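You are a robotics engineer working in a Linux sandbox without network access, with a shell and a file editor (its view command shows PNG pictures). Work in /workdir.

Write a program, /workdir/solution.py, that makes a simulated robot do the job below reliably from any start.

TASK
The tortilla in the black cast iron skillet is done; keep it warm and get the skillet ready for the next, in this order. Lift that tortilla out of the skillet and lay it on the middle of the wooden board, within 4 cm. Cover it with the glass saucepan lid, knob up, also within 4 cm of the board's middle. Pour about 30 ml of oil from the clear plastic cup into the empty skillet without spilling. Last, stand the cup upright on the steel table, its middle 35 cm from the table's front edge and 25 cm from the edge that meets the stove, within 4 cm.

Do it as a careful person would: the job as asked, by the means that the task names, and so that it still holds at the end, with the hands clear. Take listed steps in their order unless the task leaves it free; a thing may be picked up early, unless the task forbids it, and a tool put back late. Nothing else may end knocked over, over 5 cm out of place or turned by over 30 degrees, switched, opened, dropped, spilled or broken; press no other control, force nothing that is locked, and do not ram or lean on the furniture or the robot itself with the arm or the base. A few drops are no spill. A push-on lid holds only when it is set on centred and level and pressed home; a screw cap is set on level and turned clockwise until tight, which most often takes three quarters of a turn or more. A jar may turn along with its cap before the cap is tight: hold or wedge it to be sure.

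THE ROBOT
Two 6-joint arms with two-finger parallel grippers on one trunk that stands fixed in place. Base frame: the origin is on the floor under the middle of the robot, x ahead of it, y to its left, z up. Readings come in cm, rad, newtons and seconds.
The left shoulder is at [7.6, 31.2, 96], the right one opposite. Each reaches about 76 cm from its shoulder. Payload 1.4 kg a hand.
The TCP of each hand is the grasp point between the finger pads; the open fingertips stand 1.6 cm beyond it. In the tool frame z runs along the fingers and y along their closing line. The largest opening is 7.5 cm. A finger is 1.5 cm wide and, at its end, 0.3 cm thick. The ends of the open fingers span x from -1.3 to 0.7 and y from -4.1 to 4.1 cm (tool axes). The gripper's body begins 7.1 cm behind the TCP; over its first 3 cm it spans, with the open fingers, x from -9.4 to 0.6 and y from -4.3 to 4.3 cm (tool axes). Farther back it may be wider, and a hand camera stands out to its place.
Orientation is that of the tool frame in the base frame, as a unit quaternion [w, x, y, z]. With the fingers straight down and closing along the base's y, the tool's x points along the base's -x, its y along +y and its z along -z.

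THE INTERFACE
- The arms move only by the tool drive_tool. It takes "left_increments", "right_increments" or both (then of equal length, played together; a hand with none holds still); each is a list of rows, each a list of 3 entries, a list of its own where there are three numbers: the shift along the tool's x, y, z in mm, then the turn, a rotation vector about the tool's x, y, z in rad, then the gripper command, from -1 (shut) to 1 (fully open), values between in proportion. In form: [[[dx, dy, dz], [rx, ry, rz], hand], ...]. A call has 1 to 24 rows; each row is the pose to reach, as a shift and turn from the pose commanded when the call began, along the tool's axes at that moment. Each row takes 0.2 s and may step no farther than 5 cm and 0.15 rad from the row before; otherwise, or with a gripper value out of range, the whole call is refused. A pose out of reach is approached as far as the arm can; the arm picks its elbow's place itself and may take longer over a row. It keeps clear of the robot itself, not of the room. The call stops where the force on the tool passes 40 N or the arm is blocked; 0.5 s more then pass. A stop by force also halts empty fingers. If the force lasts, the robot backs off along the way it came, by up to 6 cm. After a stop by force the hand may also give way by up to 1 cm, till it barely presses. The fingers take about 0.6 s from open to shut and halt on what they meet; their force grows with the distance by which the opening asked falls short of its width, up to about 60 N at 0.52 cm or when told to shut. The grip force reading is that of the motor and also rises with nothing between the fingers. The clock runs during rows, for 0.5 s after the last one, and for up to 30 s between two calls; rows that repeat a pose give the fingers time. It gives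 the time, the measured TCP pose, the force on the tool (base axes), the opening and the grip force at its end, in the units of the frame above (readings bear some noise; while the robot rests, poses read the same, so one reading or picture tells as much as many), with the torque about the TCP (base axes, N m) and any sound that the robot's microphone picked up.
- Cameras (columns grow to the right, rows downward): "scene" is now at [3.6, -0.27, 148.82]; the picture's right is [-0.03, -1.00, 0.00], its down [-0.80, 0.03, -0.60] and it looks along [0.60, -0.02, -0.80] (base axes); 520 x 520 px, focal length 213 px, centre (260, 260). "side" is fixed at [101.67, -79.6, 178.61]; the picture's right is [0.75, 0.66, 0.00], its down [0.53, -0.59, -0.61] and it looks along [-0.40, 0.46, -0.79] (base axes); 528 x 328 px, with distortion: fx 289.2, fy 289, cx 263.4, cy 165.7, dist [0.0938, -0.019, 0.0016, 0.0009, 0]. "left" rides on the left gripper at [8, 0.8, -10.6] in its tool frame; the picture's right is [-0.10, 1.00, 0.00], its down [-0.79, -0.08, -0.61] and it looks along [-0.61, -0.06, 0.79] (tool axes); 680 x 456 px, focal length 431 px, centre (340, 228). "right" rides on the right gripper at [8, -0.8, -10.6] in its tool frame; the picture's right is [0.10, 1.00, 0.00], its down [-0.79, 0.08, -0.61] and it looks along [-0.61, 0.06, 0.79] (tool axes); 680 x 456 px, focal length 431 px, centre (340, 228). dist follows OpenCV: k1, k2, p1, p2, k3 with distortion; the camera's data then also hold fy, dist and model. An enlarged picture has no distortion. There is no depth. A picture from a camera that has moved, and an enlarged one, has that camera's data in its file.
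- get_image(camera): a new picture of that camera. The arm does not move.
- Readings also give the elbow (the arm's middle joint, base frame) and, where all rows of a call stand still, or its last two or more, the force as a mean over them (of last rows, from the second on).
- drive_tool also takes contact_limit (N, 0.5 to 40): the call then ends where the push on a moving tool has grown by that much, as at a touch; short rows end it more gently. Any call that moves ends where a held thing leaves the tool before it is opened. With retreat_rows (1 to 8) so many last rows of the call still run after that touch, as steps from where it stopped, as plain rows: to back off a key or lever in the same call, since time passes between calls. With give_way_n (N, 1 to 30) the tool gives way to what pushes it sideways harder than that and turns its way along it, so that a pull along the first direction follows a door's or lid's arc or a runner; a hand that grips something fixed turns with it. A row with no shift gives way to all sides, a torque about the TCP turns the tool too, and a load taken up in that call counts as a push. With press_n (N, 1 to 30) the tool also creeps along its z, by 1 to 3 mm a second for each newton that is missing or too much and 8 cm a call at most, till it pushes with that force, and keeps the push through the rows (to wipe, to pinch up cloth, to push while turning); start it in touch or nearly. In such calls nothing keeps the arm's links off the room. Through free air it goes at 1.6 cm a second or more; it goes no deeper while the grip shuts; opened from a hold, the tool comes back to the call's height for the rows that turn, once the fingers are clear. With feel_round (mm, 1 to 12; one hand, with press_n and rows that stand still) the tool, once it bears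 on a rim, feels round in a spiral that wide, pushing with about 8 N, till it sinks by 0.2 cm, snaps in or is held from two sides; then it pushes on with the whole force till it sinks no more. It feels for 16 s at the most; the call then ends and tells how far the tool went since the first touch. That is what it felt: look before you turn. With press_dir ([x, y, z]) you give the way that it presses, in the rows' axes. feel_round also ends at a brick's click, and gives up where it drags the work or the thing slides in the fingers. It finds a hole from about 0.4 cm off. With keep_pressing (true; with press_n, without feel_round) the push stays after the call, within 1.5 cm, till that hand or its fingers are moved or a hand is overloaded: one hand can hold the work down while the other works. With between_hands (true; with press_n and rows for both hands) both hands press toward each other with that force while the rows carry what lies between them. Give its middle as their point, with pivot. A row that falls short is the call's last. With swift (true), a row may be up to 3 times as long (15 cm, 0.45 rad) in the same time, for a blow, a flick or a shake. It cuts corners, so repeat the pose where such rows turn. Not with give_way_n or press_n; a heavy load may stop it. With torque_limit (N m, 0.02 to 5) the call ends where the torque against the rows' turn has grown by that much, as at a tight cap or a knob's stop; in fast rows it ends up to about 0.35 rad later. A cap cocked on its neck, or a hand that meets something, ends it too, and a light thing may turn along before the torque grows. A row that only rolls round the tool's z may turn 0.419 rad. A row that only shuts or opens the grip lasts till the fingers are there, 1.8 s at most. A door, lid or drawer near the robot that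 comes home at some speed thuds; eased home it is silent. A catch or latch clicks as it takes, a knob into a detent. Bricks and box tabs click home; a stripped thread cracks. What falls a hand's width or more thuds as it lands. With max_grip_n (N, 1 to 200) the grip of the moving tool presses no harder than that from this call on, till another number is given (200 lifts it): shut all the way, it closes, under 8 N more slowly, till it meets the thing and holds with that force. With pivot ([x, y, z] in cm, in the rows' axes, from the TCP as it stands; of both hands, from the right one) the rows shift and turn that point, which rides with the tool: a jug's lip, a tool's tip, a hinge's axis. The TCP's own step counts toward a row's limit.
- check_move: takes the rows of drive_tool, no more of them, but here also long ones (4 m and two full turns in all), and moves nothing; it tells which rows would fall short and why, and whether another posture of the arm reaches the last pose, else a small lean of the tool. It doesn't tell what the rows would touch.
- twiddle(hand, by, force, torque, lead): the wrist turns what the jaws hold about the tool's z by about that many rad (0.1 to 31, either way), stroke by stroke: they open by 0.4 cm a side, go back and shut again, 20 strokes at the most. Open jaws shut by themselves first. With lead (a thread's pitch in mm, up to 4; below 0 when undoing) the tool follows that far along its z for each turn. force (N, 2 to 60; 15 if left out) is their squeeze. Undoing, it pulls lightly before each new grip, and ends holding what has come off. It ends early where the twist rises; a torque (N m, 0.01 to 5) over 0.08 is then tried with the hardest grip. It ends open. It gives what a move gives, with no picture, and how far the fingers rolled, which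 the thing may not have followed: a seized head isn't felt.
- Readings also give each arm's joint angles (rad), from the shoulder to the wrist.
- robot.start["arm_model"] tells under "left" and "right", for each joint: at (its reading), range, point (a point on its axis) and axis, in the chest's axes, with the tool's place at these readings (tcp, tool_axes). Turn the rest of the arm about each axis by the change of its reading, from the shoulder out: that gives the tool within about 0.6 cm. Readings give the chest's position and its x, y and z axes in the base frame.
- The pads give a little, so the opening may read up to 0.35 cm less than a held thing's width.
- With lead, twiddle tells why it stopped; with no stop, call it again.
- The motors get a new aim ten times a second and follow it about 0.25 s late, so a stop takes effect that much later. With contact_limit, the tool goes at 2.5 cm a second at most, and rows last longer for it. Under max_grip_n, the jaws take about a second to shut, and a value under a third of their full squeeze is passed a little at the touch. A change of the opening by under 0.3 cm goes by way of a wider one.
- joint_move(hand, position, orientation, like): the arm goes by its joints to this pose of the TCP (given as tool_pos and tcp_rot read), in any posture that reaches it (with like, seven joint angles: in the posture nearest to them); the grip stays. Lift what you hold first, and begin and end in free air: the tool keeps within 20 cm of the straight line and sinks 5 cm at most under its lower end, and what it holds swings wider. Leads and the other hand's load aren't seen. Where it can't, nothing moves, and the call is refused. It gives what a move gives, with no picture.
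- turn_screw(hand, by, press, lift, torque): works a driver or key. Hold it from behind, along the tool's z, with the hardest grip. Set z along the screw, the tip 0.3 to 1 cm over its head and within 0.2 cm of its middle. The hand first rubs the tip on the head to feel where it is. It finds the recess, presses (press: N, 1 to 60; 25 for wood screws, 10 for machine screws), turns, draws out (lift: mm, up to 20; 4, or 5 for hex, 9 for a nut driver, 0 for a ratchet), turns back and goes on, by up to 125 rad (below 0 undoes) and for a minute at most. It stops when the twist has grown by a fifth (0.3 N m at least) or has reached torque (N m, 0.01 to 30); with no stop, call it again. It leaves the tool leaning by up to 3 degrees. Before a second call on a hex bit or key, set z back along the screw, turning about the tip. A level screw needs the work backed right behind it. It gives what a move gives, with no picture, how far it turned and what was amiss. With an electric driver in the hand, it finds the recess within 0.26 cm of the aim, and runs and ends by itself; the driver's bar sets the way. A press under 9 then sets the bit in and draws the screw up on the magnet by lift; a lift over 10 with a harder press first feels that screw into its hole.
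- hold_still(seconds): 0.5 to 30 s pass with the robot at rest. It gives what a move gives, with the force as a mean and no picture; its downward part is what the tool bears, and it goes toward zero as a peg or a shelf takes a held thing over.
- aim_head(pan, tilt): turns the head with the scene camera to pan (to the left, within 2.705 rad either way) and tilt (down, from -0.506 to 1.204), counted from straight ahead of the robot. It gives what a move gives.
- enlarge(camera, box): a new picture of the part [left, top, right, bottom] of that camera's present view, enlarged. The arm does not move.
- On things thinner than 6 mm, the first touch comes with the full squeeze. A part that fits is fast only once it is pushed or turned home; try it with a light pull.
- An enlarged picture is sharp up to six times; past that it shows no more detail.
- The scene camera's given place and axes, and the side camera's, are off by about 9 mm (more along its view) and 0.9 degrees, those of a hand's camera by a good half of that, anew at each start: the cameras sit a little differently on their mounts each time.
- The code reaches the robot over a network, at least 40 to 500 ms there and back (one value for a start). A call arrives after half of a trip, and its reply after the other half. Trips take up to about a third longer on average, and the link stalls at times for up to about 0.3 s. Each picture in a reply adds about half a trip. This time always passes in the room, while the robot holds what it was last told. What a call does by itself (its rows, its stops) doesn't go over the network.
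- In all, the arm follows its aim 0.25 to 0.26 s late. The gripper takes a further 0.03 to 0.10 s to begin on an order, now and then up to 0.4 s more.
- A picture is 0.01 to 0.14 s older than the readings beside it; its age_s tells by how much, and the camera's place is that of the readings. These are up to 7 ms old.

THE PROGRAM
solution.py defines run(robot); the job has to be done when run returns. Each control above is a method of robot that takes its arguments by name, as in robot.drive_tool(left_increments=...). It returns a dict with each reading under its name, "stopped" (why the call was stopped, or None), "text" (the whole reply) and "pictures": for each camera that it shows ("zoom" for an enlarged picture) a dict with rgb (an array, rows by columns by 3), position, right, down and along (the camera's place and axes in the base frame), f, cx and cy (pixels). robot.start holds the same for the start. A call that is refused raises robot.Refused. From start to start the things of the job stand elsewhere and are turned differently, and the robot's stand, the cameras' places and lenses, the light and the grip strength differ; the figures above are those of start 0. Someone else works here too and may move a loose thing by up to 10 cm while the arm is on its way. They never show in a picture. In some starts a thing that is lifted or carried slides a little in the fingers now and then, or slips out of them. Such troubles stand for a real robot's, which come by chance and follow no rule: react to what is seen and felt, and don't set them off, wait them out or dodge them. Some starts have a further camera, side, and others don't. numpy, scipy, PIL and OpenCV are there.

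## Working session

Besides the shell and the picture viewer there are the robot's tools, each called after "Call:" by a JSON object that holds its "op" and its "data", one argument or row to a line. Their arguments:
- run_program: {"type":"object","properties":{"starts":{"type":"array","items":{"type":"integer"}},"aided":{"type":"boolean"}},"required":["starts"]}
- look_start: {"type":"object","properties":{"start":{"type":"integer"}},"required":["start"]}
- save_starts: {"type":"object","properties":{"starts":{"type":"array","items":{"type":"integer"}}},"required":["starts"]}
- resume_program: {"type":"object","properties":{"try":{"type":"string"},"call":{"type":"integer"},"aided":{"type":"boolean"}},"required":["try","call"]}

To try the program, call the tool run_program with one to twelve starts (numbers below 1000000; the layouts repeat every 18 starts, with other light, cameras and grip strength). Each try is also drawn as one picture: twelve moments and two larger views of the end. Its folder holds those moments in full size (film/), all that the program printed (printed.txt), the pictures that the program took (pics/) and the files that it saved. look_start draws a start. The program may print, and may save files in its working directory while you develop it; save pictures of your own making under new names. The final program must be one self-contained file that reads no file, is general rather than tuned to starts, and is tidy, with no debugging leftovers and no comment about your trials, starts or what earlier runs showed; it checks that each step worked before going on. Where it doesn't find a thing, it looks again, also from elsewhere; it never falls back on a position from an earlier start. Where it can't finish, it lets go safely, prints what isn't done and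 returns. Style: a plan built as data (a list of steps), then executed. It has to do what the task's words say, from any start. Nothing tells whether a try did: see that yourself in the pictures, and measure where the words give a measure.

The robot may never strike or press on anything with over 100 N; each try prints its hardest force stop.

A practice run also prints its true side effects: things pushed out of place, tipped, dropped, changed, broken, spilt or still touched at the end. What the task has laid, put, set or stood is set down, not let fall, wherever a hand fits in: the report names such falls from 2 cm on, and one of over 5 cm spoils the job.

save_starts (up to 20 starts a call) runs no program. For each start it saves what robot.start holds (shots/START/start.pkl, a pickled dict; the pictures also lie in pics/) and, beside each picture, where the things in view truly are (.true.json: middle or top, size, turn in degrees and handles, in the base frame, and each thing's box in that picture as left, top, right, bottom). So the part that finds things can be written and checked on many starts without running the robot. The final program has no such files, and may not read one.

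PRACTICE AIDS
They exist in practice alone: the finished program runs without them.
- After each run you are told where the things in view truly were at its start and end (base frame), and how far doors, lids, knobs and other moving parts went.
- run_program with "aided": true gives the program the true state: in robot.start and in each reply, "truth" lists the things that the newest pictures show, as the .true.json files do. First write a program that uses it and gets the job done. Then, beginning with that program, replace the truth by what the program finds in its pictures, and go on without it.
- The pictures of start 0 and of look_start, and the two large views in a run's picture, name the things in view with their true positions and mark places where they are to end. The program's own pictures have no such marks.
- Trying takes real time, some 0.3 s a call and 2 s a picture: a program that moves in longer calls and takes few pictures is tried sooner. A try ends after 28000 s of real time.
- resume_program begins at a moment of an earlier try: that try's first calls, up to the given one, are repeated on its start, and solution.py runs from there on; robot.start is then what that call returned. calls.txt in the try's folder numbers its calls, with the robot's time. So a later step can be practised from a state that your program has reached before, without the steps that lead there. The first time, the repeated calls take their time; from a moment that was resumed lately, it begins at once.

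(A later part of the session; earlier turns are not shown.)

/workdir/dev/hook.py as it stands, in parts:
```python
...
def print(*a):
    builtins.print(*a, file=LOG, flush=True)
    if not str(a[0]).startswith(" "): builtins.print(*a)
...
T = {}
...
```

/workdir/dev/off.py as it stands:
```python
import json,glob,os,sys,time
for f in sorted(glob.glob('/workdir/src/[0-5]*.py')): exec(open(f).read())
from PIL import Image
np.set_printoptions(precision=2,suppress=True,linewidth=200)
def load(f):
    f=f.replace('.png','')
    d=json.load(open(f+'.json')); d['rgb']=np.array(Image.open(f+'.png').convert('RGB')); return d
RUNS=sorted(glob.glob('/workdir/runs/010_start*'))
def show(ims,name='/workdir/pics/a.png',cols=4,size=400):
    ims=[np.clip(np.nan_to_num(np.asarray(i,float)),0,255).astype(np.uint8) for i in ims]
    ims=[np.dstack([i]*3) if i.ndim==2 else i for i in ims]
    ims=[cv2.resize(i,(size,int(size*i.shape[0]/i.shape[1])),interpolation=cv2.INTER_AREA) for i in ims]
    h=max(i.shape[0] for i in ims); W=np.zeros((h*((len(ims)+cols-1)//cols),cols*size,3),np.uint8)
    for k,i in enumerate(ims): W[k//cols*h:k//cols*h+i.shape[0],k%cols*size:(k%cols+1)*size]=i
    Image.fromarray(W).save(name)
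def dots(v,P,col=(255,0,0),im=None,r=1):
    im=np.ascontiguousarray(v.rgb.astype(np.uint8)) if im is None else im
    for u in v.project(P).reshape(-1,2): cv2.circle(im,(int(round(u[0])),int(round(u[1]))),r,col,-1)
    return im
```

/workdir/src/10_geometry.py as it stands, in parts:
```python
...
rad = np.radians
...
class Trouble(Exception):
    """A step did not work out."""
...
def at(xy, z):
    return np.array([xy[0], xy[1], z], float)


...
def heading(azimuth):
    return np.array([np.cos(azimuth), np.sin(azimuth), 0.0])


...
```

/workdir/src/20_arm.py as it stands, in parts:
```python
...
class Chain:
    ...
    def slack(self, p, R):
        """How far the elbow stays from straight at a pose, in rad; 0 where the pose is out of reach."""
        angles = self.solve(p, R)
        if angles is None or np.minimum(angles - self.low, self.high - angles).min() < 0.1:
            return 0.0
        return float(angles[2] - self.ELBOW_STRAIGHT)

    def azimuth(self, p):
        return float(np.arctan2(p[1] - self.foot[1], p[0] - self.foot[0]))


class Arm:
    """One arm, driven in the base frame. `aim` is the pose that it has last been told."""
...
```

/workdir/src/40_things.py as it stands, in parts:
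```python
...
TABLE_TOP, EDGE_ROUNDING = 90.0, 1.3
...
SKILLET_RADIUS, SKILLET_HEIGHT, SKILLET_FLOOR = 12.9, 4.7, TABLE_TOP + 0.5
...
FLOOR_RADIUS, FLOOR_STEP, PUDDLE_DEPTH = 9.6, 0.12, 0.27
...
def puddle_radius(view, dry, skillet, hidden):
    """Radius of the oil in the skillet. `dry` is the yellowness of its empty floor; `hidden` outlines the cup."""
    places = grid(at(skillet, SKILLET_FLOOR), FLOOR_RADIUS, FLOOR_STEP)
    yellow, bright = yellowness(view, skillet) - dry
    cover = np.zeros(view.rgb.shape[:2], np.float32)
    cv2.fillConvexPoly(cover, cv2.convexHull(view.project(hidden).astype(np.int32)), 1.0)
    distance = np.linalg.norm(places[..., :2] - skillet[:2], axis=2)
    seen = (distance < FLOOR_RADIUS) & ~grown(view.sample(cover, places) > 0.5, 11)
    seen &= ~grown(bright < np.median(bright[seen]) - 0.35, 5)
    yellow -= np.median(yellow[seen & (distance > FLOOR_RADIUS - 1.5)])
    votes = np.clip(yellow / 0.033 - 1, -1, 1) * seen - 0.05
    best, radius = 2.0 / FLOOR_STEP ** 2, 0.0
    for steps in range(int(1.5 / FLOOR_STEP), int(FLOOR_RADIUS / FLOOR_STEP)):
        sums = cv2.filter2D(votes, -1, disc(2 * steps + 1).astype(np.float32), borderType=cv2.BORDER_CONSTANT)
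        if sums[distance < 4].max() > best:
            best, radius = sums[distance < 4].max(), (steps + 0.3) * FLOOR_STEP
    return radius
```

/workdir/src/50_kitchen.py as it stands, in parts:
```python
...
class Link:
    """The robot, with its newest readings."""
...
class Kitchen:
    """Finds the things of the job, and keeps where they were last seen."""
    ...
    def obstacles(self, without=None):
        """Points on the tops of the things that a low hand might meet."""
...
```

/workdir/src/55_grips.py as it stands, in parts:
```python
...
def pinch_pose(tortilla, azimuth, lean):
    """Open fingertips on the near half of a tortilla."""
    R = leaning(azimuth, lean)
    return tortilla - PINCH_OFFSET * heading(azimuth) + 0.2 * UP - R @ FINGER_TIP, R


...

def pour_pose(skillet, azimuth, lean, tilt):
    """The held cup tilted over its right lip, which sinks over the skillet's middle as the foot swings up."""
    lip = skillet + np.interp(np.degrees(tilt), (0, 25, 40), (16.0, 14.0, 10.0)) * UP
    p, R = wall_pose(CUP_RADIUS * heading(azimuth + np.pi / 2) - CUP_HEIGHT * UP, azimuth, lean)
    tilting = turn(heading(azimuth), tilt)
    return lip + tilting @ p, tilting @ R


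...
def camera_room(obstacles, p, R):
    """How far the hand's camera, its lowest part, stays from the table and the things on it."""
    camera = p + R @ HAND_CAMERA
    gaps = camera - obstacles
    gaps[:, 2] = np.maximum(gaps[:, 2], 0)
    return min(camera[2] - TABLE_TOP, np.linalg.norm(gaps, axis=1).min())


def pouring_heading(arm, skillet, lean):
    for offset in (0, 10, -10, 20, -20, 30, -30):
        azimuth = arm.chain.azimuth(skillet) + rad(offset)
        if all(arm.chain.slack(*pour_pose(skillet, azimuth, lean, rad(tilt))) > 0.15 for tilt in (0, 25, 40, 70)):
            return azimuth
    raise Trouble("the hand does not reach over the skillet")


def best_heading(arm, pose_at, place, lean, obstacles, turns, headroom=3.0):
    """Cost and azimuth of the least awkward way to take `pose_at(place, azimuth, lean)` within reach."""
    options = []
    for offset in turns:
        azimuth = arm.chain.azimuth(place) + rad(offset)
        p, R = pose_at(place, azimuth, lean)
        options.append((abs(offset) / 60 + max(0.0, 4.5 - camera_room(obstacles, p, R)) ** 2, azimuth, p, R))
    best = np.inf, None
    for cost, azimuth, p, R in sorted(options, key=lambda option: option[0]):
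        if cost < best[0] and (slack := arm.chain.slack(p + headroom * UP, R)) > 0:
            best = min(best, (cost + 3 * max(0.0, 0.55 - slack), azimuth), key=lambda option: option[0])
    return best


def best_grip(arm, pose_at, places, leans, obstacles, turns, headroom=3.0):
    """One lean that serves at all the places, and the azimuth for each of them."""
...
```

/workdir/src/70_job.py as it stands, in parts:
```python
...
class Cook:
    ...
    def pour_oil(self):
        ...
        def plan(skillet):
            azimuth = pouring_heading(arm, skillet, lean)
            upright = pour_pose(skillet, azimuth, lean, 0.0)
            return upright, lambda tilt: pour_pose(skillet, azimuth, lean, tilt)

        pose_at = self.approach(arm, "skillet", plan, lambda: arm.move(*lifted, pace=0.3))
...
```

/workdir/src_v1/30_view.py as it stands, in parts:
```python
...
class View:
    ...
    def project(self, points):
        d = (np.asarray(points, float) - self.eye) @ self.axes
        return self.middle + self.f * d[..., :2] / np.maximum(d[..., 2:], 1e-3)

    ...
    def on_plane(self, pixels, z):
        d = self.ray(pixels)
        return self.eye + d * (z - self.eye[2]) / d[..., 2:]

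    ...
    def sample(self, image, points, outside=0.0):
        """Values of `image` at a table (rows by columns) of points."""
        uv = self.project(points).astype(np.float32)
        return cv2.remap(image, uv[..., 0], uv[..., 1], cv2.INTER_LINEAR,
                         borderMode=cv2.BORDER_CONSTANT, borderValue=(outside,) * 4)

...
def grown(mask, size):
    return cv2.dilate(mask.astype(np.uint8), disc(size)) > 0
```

```bash
cd /workdir && cat > dev/t10.py <<'E'
exec(open('/workdir/dev/off.py').read())
import pickle
class Rb: pass
GO={0:(65,-5),1:(65,-15),2:(70,-10)}
for n in range(18):
    st=pickle.load(open('/workdir/shots/%d/start.pkl'%n,'rb')); rb=Rb(); rb.start=st; L=Link(rb)
    d=json.load(open('/workdir/shots/%d/pics/000_scene.true.json'%n)); T={t['name']:t for t in (d if isinstance(d,list) else d['things'])}
    a=Arm(L,'right'); K=Kitchen(None,None)
    s=T['cast iron skillet']; K.handle_turn=rad(s['yaw']); sk=K.places['skillet']=at(np.array(s['centre'])-6.4*heading(K.handle_turn),90)
    K.places['cup']=at(T['deli cup']['centre'],90); t=at(T['tortilla']['centre'],90.5)
    b=T['wooden board']; K.places['board']=at(b['centre'],92.2); K.board_turn=rad(b['yaw']+90)
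    lean,(az,)=best_grip(a,pinch_pose,[t],range(20,53,3),K.obstacles(),range(-30,31,10))
    cl,azs=best_grip(a,wall_pose,[K.places['cup']],range(48,71,2),K.obstacles('cup'),range(-20,61,10))
    print(n,round(np.degrees(lean)),round(np.degrees(az-a.chain.azimuth(t))),'%.1f'%camera_room(K.obstacles(),*pinch_pose(t,az,lean)),'%.2f'%a.chain.slack(*pinch_pose(t,az,lean)),sk[:2],'cup',K.places['cup'][:2],round(np.degrees(cl)),
      [np.array([a.chain.slack(*pour_pose(sk,a.chain.azimuth(sk)+rad(o),rad(54),rad(k))) for k in (0,25,40,70)]) for o in (0,15)])
E
python3 dev/t10.py
```

```text
0 20 0 4.9 0.82 [ 55.7  -42.81] cup [68.1 -8.7] 54 [array([1.06, 1.06, 1.24, 1.33]), array([1.29, 1.15, 1.22, 1.12])]
1 29 0 3.5 0.65 [ 62.23 -41.03] cup [64.7 -4.2] 52 [array([0.62, 0.63, 0.87, 0.98]), array([0.96, 0.77, 0.85, 0.7 ])]
2 20 0 5.0 0.90 [ 54.84 -44.07] cup [ 71.  -17.1] 56 [array([1.09, 1.09, 1.26, 1.35]), array([1.32, 1.18, 1.25, 1.15])]
3 47 0 3.5 1.02 [ 63.45 -52.82] cup [ 73.6 -27.7] 60 [array([0. , 0. , 0.4, 0.6]), array([0.6 , 0.18, 0.37, 0.  ])]
4 26 0 4.0 0.70 [ 57.52 -50.89] cup [ 73.6 -23.5] 62 [array([0.77, 0.78, 0.99, 1.09]), array([1.07, 0.9 , 0.97, 0.85])]
5 26 0 4.1 0.69 [ 58.87 -47.7 ] cup [ 72.7 -14.9] 58 [array([0.76, 0.76, 0.98, 1.08]), array([1.06, 0.88, 0.96, 0.84])]
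6 32 0 3.7 0.66 [ 64.4  -40.32] cup [ 74.2 -20.5] 64 [array([0.38, 0.39, 0.7 , 0.84]), array([0.82, 0.59, 0.68, 0.49])]
7 23 0 4.4 0.74 [ 57.87 -43.34] cup [67.4 -7.4] 54 [array([0.92, 0.92, 1.11, 1.21]), array([1.18, 1.03, 1.1 , 0.99])]
8 44 0 3.4 0.97 [ 64.07 -49.08] cup [ 75.  -23.5] 60 [array([0.  , 0.  , 0.5 , 0.67]), array([0.67, 0.35, 0.48, 0.  ])]
9 26 0 4.0 0.56 [ 57.5 -53.6] cup [ 71.8 -30.2] 56 [array([0.69, 0.69, 0.92, 1.03]), array([1.01, 0.82, 0.9 , 0.76])]
10 20 0 4.9 0.92 [ 54.1  -43.75] cup [ 70.3 -12.4] 56 [array([1.13, 1.13, 1.3 , 1.39]), array([1.35, 1.22, 1.29, 1.19])]
11 29 0 3.6 0.67 [ 62.36 -39.82] cup [ 69.1 -11.9] 54 [array([0.63, 0.64, 0.87, 0.99]), array([0.97, 0.78, 0.86, 0.71])]
12 32 0 3.4 0.66 [ 63.34 -43.11] cup [ 70.4 -14.7] 54 [array([0.45, 0.46, 0.74, 0.87]), array([0.86, 0.64, 0.73, 0.55])]
13 20 0 5.0 0.87 [ 55.82 -41.75] cup [ 68.5 -15. ] 52 [array([1.07, 1.07, 1.24, 1.33]), array([1.3 , 1.16, 1.23, 1.13])]
14 23 0 4.5 0.79 [ 54.55 -52.  ] cup [ 76.9 -29.7] 64 [array([0.94, 0.94, 1.13, 1.22]), array([1.2 , 1.04, 1.12, 1.01])]
15 20 0 5.0 0.69 [ 57.9 -41. ] cup [ 65. -15.] 48 [array([0.95, 0.96, 1.14, 1.24]), array([1.21, 1.06, 1.13, 1.02])]
16 26 0 4.0 0.60 [ 61.49 -40.  ] cup [ 69.9 -16.5] 54 [array([0.71, 0.71, 0.93, 1.04]), array([1.02, 0.84, 0.92, 0.78])]
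17 20 0 5.0 0.69 [ 57.9 -41. ] cup [ 65. -15.] 48 [array([0.96, 0.96, 1.14, 1.24]), array([1.21, 1.06, 1.13, 1.02])]
```

```bash
cd /workdir && python3 - <<'E'
def sub(f, a, b):
    s=open(f).read(); assert s.count(a)==1,(f,a,s.count(a)); open(f,'w').write(s.replace(a,b))
s=open('src/55_grips.py').read()
a=s.index('def pouring_heading'); b=s.index('def best_heading')
s=s[:a]+'''def pouring_place(arm, skillet, lean):
    """The spot to pour on, as near the skillet's middle as the reach allows, and the hand's azimuth for it."""
    outward = arm.chain.azimuth(skillet)
    for nearer in (0.0, 1.0, 2.0, 3.0, 4.0, 5.0):
        for offset in (0, 10, -10, 20):
            spot, azimuth = skillet - nearer * heading(outward), outward + rad(offset)
            if all(arm.chain.slack(*pour_pose(spot, azimuth, lean, rad(tilt))) > 0.3 for tilt in (0, 25, 40, 70)):
                return spot, azimuth
    raise Trouble("the hand does not reach over the skillet")


'''+s[b:]
s=s.replace('def pour_pose(skillet,','def pour_pose(spot,').replace("sinks over the skillet's middle as","sinks over the spot as").replace("lip = skillet + np","lip = spot + np")
open('src/55_grips.py','w').write(s)
sub('src/70_job.py','''            azimuth = pouring_heading(arm, skillet, lean)
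            upright = pour_pose(skillet, azimuth, lean, 0.0)
            return upright, lambda tilt: pour_pose(skillet, azimuth, lean, tilt)
''','''            spot, azimuth = pouring_place(arm, skillet, lean)
            return pour_pose(spot, azimuth, lean, 0.0), lambda tilt: pour_pose(spot, azimuth, lean, tilt)
''')
sub('src/40_things.py','''    seen = (distance < FLOOR_RADIUS) & ~grown(view.sample(cover, places) > 0.5, 11)
''','''    at_rim = view.on_plane(view.project(places), TABLE_TOP + SKILLET_HEIGHT)
    seen = (distance < FLOOR_RADIUS) & (np.linalg.norm(at_rim[..., :2] - skillet[:2], axis=2) < SKILLET_RADIUS - 0.5)
    seen &= ~grown(view.sample(cover, places) > 0.5, 11)
''')
s=open('src/40_things.py').read().replace('distance < 4]','distance < 5.5]'); open('src/40_things.py','w').write(s)
E
./build.sh dev
```

```text
1192 solution.py
```

Call:
{"op": "run_program", "data": {
  "starts": [111,120,113,122,109,116],
  "aided": true
}}

```text
start 111: the program ran to its end; ended at 313 s after 217 calls; force stops 0; side effects: none; picture: runs/017_start111/film.png
truly, at the start (base frame, cm): tortilla middle [63.7, -53.2, 90.6], its own corners [[56.7, -53.9, 90.6], [64.4, -60.1, 90.6], [70.7, -52.6, 90.6], [63.0, -46.3, 90.6]], 100% lying open; board top [44.0, -18.0, 92.2], turned -90.0 degrees; saucepan lid middle [51.0, 17.0, 92.9], turned 7.0 degrees; deli cup middle [73.6, -27.7, 93.8], turned -179.0 degrees; cast iron skillet middle [57.1, -53.6, 93.4], turned -173.0 degrees; middle drawer middle [46.9, 38.2, 75.4], slid to 0.0 (shut 0.0, open 38.0); hot plate knob middle [48.2, -54.0, 80.0], turned to 180.0 degrees (shut 0.0, open 180.0); cooler handle middle [60.7, 49.5, 100.0], turned to 112.0 degrees (shut 112.0, open 0.0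); wooden board middle [44.0, -18.0, 91.1], turned -90.0 degrees; offset spatula middle [42.0, 64.9, 91.4], turned -90.0 degrees; cooler lid middle [70.3, 49.5, 107.8], turned to -0.0 degrees (shut 0.0, open 108.0); beach cooler middle [70.5, 49.5, 98.2], turned -90.0 degrees
truly, at the end (base frame, cm): tortilla middle [40.3, -21.0, 92.3], its own corners [[34.0, -24.2, 92.3], [43.4, -27.2, 92.3], [46.6, -17.8, 92.3], [37.1, -14.8, 92.4]], 100% lying open; board top [44.0, -18.5, 92.2], turned -91.0 degrees; saucepan lid middle [43.8, -16.5, 95.3], turned -28.0 degrees; deli cup middle [64.9, -13.4, 93.8], turned -137.0 degrees; cast iron skillet middle [57.1, -53.6, 93.4], turned -173.0 degrees; hot plate knob middle [48.2, -54.0, 80.0], turned to 180.0 degrees (shut 0.0, open 180.0); cooler handle middle [60.7, 49.5, 100.0], turned to 112.0 degrees (shut 112.0, open 0.0); middle drawer middle [46.9, 38.2, 75.4], slid to 0.0 (shut 0.0, open 38.0); wooden board middle [44.0, -18.5, 91.1], turned -91.0 degrees
truly, parts that move: middle drawer slides from 0 (shut) to 380 (open) mm: 0 at the start, 0 to 0 on the way, 0 at the end; hot plate knob turns from 0 (shut) to 180 (open) degrees: 180 at the start, 180 to 180 on the way, 180 at the end; cooler handle turns from 112 (shut) to 0 (open) degrees: 112 at the start, 112 to 112 on the way, 112 at the end; cooler lid turns from 0 (shut) to 108 (open) degrees: -0 at the start, -0 to -0 on the way, -0 at the end; right drawer slides from 0 (shut) to 380 (open) mm: 0 at the start, 0 to 0 on the way, 0 at the end; press lever turns from 0 (shut) to 183 (open) degrees: 183 at the start, 183 to 183 on the way, 183 at the end
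More oil than asked has gone into the skillet: about 52 ml.
Done, with about 52 ml of oil in the skillet.

start 120: the program ran to its end; ended at 335 s after 212 calls; force stops 0; side effects: none; picture: runs/017_start120/film.png
truly, at the start (base frame, cm): tortilla middle [63.5, -43.5, 90.6], its own corners [[56.5, -44.4, 90.6], [64.3, -50.4, 90.6], [70.5, -42.7, 90.6], [62.7, -36.6, 90.6]], 100% lying open; board top [44.0, -8.0, 92.2], turned -90.0 degrees; saucepan lid middle [39.1, 26.0, 92.9], turned -179.0 degrees; deli cup middle [70.4, -14.7, 93.8], turned 18.0 degrees; cast iron skillet middle [57.0, -44.0, 93.4], turned -172.0 degrees; steel table top [70.0, 48.1, 90.0], turned -90.0 degrees; hot plate knob middle [48.2, -44.0, 80.0], turned to 180.0 degrees (shut 0.0, open 180.0); wooden board middle [44.0, -8.0, 91.1], turned -90.0 degrees; middle drawer middle [46.9, 48.2, 75.4], slid to 0.0 (shut 0.0, open 38.0); cooler handle middle [60.7, 59.5, 100.0], turned to 112.0 degrees (shut 112.0, open 0.0); offset spatula middle [42.0, 74.9, 91.4], turned -90.0 degrees; right drawer middle [46.9, 0.9, 75.4], slid to 0.0 (shut 0.0, open 38.0)
truly, at the end (base frame, cm): tortilla middle [44.0, -8.7, 92.3], its own corners [[39.6, -14.2, 92.3], [49.4, -13.0, 92.3], [48.5, -3.2, 92.3], [38.6, -4.3, 92.3]], 100% lying open; board top [44.0, -8.0, 92.2], turned -90.0 degrees; saucepan lid middle [45.2, -8.0, 95.3], turned 142.0 degrees; deli cup middle [65.2, -3.7, 93.8], turned 64.0 degrees; cast iron skillet middle [57.0, -44.0, 93.4], turned -172.0 degrees; steel table top [70.0, 48.1, 90.0], turned -90.0 degrees; hot plate knob middle [48.2, -44.0, 80.0], turned to 180.0 degrees (shut 0.0, open 180.0); middle drawer middle [46.9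, 48.2, 75.4], slid to 0.0 (shut 0.0, open 38.0); offset spatula middle [42.0, 74.9, 91.4], turned -90.0 degrees; cooler handle middle [60.7, 59.5, 100.0], turned to 112.0 degrees (shut 112.0, open 0.0)
truly, parts that move: hot plate knob turns from 0 (shut) to 180 (open) degrees: 180 at the start, 180 to 180 on the way, 180 at the end; middle drawer slides from 0 (shut) to 380 (open) mm: 0 at the start, 0 to 0 on the way, 0 at the end; cooler handle turns from 112 (shut) to 0 (open) degrees: 112 at the start, 112 to 112 on the way, 112 at the end; right drawer slides from 0 (shut) to 380 (open) mm: 0 at the start, 0 to 0 on the way, 0 at the end; press lever turns from 0 (shut) to 183 (open) degrees: 183 at the start, 183 to 183 on the way, 183 at the end; cooler lid turns from 0 (shut) to 108 (open) degrees: -0 at the start, -0 to -0 on the way, -0 at the end
!! 52 drive_tool None ["right hand out of reach, approached as far as the arm can: row 3 (row 3: the arm can't tak"]
Done, with about 30 ml of oil in the skillet.

start 113: the program ran to its end; ended at 376 s after 269 calls; force stops 0; side effects: none; picture: runs/017_start113/film.png
truly, at the start (base frame, cm): tortilla middle [59.0, -47.4, 90.6], its own corners [[64.2, -52.1, 90.6], [63.6, -42.2, 90.6], [53.7, -42.6, 90.6], [54.3, -52.6, 90.6]], 100% lying open; board top [49.0, -13.0, 92.2], turned -90.0 degrees; saucepan lid middle [47.5, 28.4, 92.9], turned 131.0 degrees; deli cup middle [72.7, -14.9, 93.8], turned -94.0 degrees; cast iron skillet middle [63.7, -51.9, 93.4], turned -41.0 degrees; steel table top [75.0, 43.1, 90.0], turned -90.0 degrees; wooden board middle [49.0, -13.0, 91.1], turned -90.0 degrees; middle drawer middle [51.9, 43.2, 75.4], slid to 0.0 (shut 0.0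, open 38.0); right drawer middle [51.9, -4.1, 75.4], slid to 0.0 (shut 0.0, open 38.0); hot plate knob middle [53.2, -49.0, 80.0], turned to 180.0 degrees (shut 0.0, open 180.0); cooler handle middle [65.7, 54.5, 100.0], turned to 112.0 degrees (shut 112.0, open 0.0)
truly, at the end (base frame, cm): tortilla middle [43.9, -19.2, 92.3], its own corners [[48.4, -24.6, 92.3], [49.2, -14.8, 92.3], [39.4, -13.8, 92.3], [38.6, -23.6, 92.3]], 100% lying open; board top [49.0, -13.0, 92.2], turned -90.0 degrees; saucepan lid middle [48.7, -11.8, 95.3], turned 87.0 degrees; deli cup middle [70.8, -9.1, 93.8], turned -77.0 degrees; cast iron skillet middle [63.7, -51.9, 93.4], turned -41.0 degrees; steel table top [75.0, 43.1, 90.0], turned -90.0 degrees; hot plate knob middle [53.2, -49.0, 80.0], turned to 180.0 degrees (shut 0.0, open 180.0); offset spatula middle [47.0, 69.9, 91.4], turned -90.0 degrees
truly, parts that move: middle drawer slides from 0 (shut) to 380 (open) mm: 0 at the start, 0 to 0 on the way, 0 at the end; right drawer slides from 0 (shut) to 380 (open) mm: 0 at the start, 0 to 0 on the way, 0 at the end; hot plate knob turns from 0 (shut) to 180 (open) degrees: 180 at the start, 180 to 180 on the way, 180 at the end; cooler handle turns from 112 (shut) to 0 (open) degrees: 112 at the start, 112 to 112 on the way, 112 at the end; press lever turns from 0 (shut) to 183 (open) degrees: 183 at the start, 183 to 183 on the way, 183 at the end; cooler lid turns from 0 (shut) to 108 (open) degrees: -0 at the start, -0 to -0 on the way, -0 at the end
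!! 101 drive_tool None ["left hand out of reach, approached as far as the arm can: row 1 (row 1: the arm can't take"]
Trouble: the cup is not in the fingers as it should be.
!! 129 drive_tool stopped in row 1 (right hand): the held thing left the tool; the commanded pose is now the measured one []
Trouble: the right arm was stopped: stopped in row 1 (right hand): the held thing left the tool; the commanded pose is now the measured one.
FAILED let_go False 129 t=198
FAILED pour_oil False 129 t=198
More oil than asked has gone into the skillet: about 52 ml.
Done, with about 52 ml of oil in the skillet.

start 122: the program ran to its end; ended at 292 s after 205 calls; force stops 0; side effects: none; picture: runs/017_start122/film.png
truly, at the start (base frame, cm): tortilla middle [54.7, -51.6, 90.6], its own corners [[59.5, -56.7, 90.6], [59.8, -46.9, 90.6], [49.9, -46.4, 90.6], [49.6, -56.3, 90.6]], 100% lying open; board top [44.0, -18.0, 92.2], turned -90.0 degrees; saucepan lid middle [43.9, 17.2, 92.9], turned -92.0 degrees; deli cup middle [76.9, -29.7, 93.8], turned -17.0 degrees; cast iron skillet middle [59.0, -56.6, 93.4], turned -46.0 degrees; steel table top [70.0, 38.1, 90.0], turned -90.0 degrees; middle drawer middle [46.9, 38.2, 75.4], slid to 0.0 (shut 0.0, open 38.0); hot plate knob middle [48.2, -54.0, 80.0], turned to 180.0 degrees (shut 0.0, open 180.0); cooler handle middle [60.7, 49.5, 100.0], turned to 112.0 degrees (shut 112.0, open 0.0); wooden board middle [44.0, -18.0, 91.1], turned -90.0 degrees; offset spatula middle [42.0, 64.9, 91.4], turned -90.0 degrees; cooler lid middle [70.3, 49.5, 107.8], turned to -0.0 degrees (shut 0.0, open 108.0); beach cooler middle [70.5, 49.5, 98.2], turned -90.0 degrees
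truly, at the end (base frame, cm): tortilla middle [43.4, -17.3, 92.3], its own corners [[50.4, -17.7, 92.3], [43.8, -10.5, 92.3], [36.4, -17.0, 92.3], [43.1, -24.3, 92.3]], 100% lying open; board top [44.0, -18.0, 92.2], turned -90.0 degrees; saucepan lid middle [43.8, -17.4, 95.3], turned -126.0 degrees; deli cup middle [65.0, -14.0, 93.8], turned 35.0 degrees; cast iron skillet middle [59.0, -56.6, 93.4], turned -46.0 degrees; steel table top [70.0, 38.1, 90.0], turned -90.0 degrees; offset spatula middle [42.0, 64.9, 91.4], turned -90.0 degrees; hot plate knob middle [48.2, -54.0, 80.0], turned to 180.0 degrees (shut 0.0, open 180.0); cooler handle middle [60.7, 49.5, 100.0], turned to 112.0 degrees (shut 112.0, open 0.0); middle drawer middle [46.9, 38.2, 75.4], slid to 0.0 (shut 0.0, open 38.0); wooden board middle [44.0, -18.0, 91.1], turned -90.0 degrees
truly, parts that move: middle drawer slides from 0 (shut) to 380 (open) mm: 0 at the start, 0 to 0 on the way, 0 at the end; hot plate knob turns from 0 (shut) to 180 (open) degrees: 180 at the start, 180 to 180 on the way, 180 at the end; cooler handle turns from 112 (shut) to 0 (open) degrees: 112 at the start, 112 to 112 on the way, 112 at the end; cooler lid turns from 0 (shut) to 108 (open) degrees: -0 at the start, -0 to -0 on the way, -0 at the end; right drawer slides from 0 (shut) to 380 (open) mm: 0 at the start, 0 to 0 on the way, 0 at the end; press lever turns from 0 (shut) to 183 (open) degrees: 183 at the start, 183 to 183 on the way, 183 at the end
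More oil than asked has gone into the skillet: about 73 ml.
Done, with about 73 ml of oil in the skillet.

start 109: the program ran to its end; ended at 337 s after 208 calls; force stops 0; side effects: none; picture: runs/017_start109/film.png
truly, at the start (base frame, cm): tortilla middle [62.6, -41.2, 90.6], its own corners [[58.1, -46.5, 90.6], [67.9, -45.6, 90.6], [67.2, -35.8, 90.6], [57.3, -36.6, 90.6]], 100% lying open; board top [44.0, -8.0, 92.2], turned -90.0 degrees; saucepan lid middle [37.8, 25.0, 92.9], turned 76.0 degrees; deli cup middle [64.7, -4.2, 93.8], turned -100.0 degrees; cast iron skillet middle [58.2, -46.0, 93.4], turned -129.0 degrees; steel table top [70.0, 48.1, 90.0], turned -90.0 degrees; hot plate knob middle [48.2, -44.0, 80.0], turned to 180.0 degrees (shut 0.0, open 180.0); wooden board middle [44.0, -8.0, 91.1], turned -90.0 degrees; middle drawer middle [46.9, 48.2, 75.4], slid to 0.0 (shut 0.0, open 38.0); cooler handle middle [60.7, 59.5, 100.0], turned to 112.0 degrees (shut 112.0, open 0.0); offset spatula middle [42.0, 74.9, 91.4], turned -90.0 degrees; right drawer middle [46.9, 0.9, 75.4], slid to 0.0 (shut 0.0, open 38.0)
truly, at the end (base frame, cm): tortilla middle [43.4, -7.9, 92.3], its own corners [[44.2, -14.9, 92.3], [50.3, -7.1, 92.3], [42.6, -0.9, 92.3], [36.4, -8.7, 92.3]], 100% lying open; board top [44.0, -8.0, 92.2], turned -90.0 degrees; saucepan lid middle [43.6, -8.2, 95.3], turned 40.0 degrees; deli cup middle [65.4, -4.7, 93.8], turned -91.0 degrees; cast iron skillet middle [58.2, -46.0, 93.4], turned -129.0 degrees; steel table top [70.0, 48.1, 90.0], turned -90.0 degrees; hot plate knob middle [48.2, -44.0, 80.0], turned to 180.0 degrees (shut 0.0, open 180.0); offset spatula middle [42.0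, 74.9, 91.4], turned -90.0 degrees; middle drawer middle [46.9, 48.2, 75.4], slid to 0.0 (shut 0.0, open 38.0); cooler handle middle [60.7, 59.5, 100.0], turned to 112.0 degrees (shut 112.0, open 0.0)
truly, parts that move: hot plate knob turns from 0 (shut) to 180 (open) degrees: 180 at the start, 180 to 180 on the way, 180 at the end; middle drawer slides from 0 (shut) to 380 (open) mm: 0 at the start, 0 to 0 on the way, 0 at the end; cooler handle turns from 112 (shut) to 0 (open) degrees: 112 at the start, 112 to 112 on the way, 112 at the end; right drawer slides from 0 (shut) to 380 (open) mm: 0 at the start, 0 to 0 on the way, 0 at the end; press lever turns from 0 (shut) to 183 (open) degrees: 183 at the start, 183 to 183 on the way, 183 at the end; cooler lid turns from 0 (shut) to 108 (open) degrees: -0 at the start, -0 to -0 on the way, -0 at the end
More oil than asked has gone into the skillet: about 54 ml.
Done, with about 54 ml of oil in the skillet.

start 116: the program ran to its end; ended at 395 s after 261 calls; force stops 0; side effects: none; picture: runs/017_start116/film.png
truly, at the start (base frame, cm): tortilla middle [64.4, -49.0, 90.6], its own corners [[62.3, -55.7, 90.6], [71.0, -51.2, 90.6], [66.6, -42.3, 90.6], [57.8, -46.9, 90.6]], 100% lying open; board top [49.0, -13.0, 92.2], turned -90.0 degrees; saucepan lid middle [54.1, 21.3, 92.9], turned -30.0 degrees; deli cup middle [75.0, -23.5, 93.8], turned -14.0 degrees; cast iron skillet middle [62.2, -55.2, 93.4], turned -107.0 degrees; wooden board middle [49.0, -13.0, 91.1], turned -90.0 degrees; middle drawer middle [51.9, 43.2, 75.4], slid to 0.0 (shut 0.0, open 38.0); right drawer middle [51.9, -4.1, 75.4], slid to 0.0 (shut 0.0, open 38.0); hot plate knob middle [53.2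, -49.0, 80.0], turned to 180.0 degrees (shut 0.0, open 180.0); cooler handle middle [65.7, 54.5, 100.0], turned to 112.0 degrees (shut 112.0, open 0.0)
truly, at the end (base frame, cm): tortilla middle [49.0, -14.4, 92.3], its own corners [[51.5, -21.0, 92.3], [55.5, -12.0, 92.3], [46.6, -7.8, 92.3], [42.5, -16.8, 92.3]], 100% lying open; board top [49.0, -13.0, 92.2], turned -90.0 degrees; saucepan lid middle [50.4, -14.3, 95.3], turned -64.0 degrees; deli cup middle [70.0, -8.8, 93.8], turned 27.0 degrees; cast iron skillet middle [62.2, -55.2, 93.4], turned -107.0 degrees; offset spatula middle [47.0, 69.9, 91.4], turned -90.0 degrees; hot plate knob middle [53.2, -49.0, 80.0], turned to 180.0 degrees (shut 0.0, open 180.0); middle drawer middle [51.9, 43.2, 75.4], slid to 0.0 (shut 0.0, open 38.0); cooler handle middle [65.7, 54.5, 100.0], turned to 112.0 degrees (shut 112.0, open 0.0)
truly, parts that move: middle drawer slides from 0 (shut) to 380 (open) mm: 0 at the start, 0 to 0 on the way, 0 at the end; right drawer slides from 0 (shut) to 380 (open) mm: 0 at the start, 0 to 0 on the way, 0 at the end; hot plate knob turns from 0 (shut) to 180 (open) degrees: 180 at the start, 180 to 180 on the way, 180 at the end; cooler handle turns from 112 (shut) to 0 (open) degrees: 112 at the start, 112 to 112 on the way, 112 at the end; press lever turns from 0 (shut) to 183 (open) degrees: 183 at the start, 183 to 183 on the way, 183 at the end; cooler lid turns from 0 (shut) to 108 (open) degrees: -0 at the start, -0 to -0 on the way, -0 at the end
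!! 67 drive_tool None ["right hand out of reach, approached as far as the arm can: row 1 (row 1: the arm can't tak"]
!! 159 drive_tool stopped in row 15 (right hand): the held thing left the tool; the commanded pose is now the measured one []
Trouble: the right arm was stopped: stopped in row 15 (right hand): the held thing left the tool; the commanded pose is now the measured one.
FAILED pour_oil False 162 t=260
More oil than asked has gone into the skillet: about 47 ml.
Done, with about 47 ml of oil in the skillet.
```

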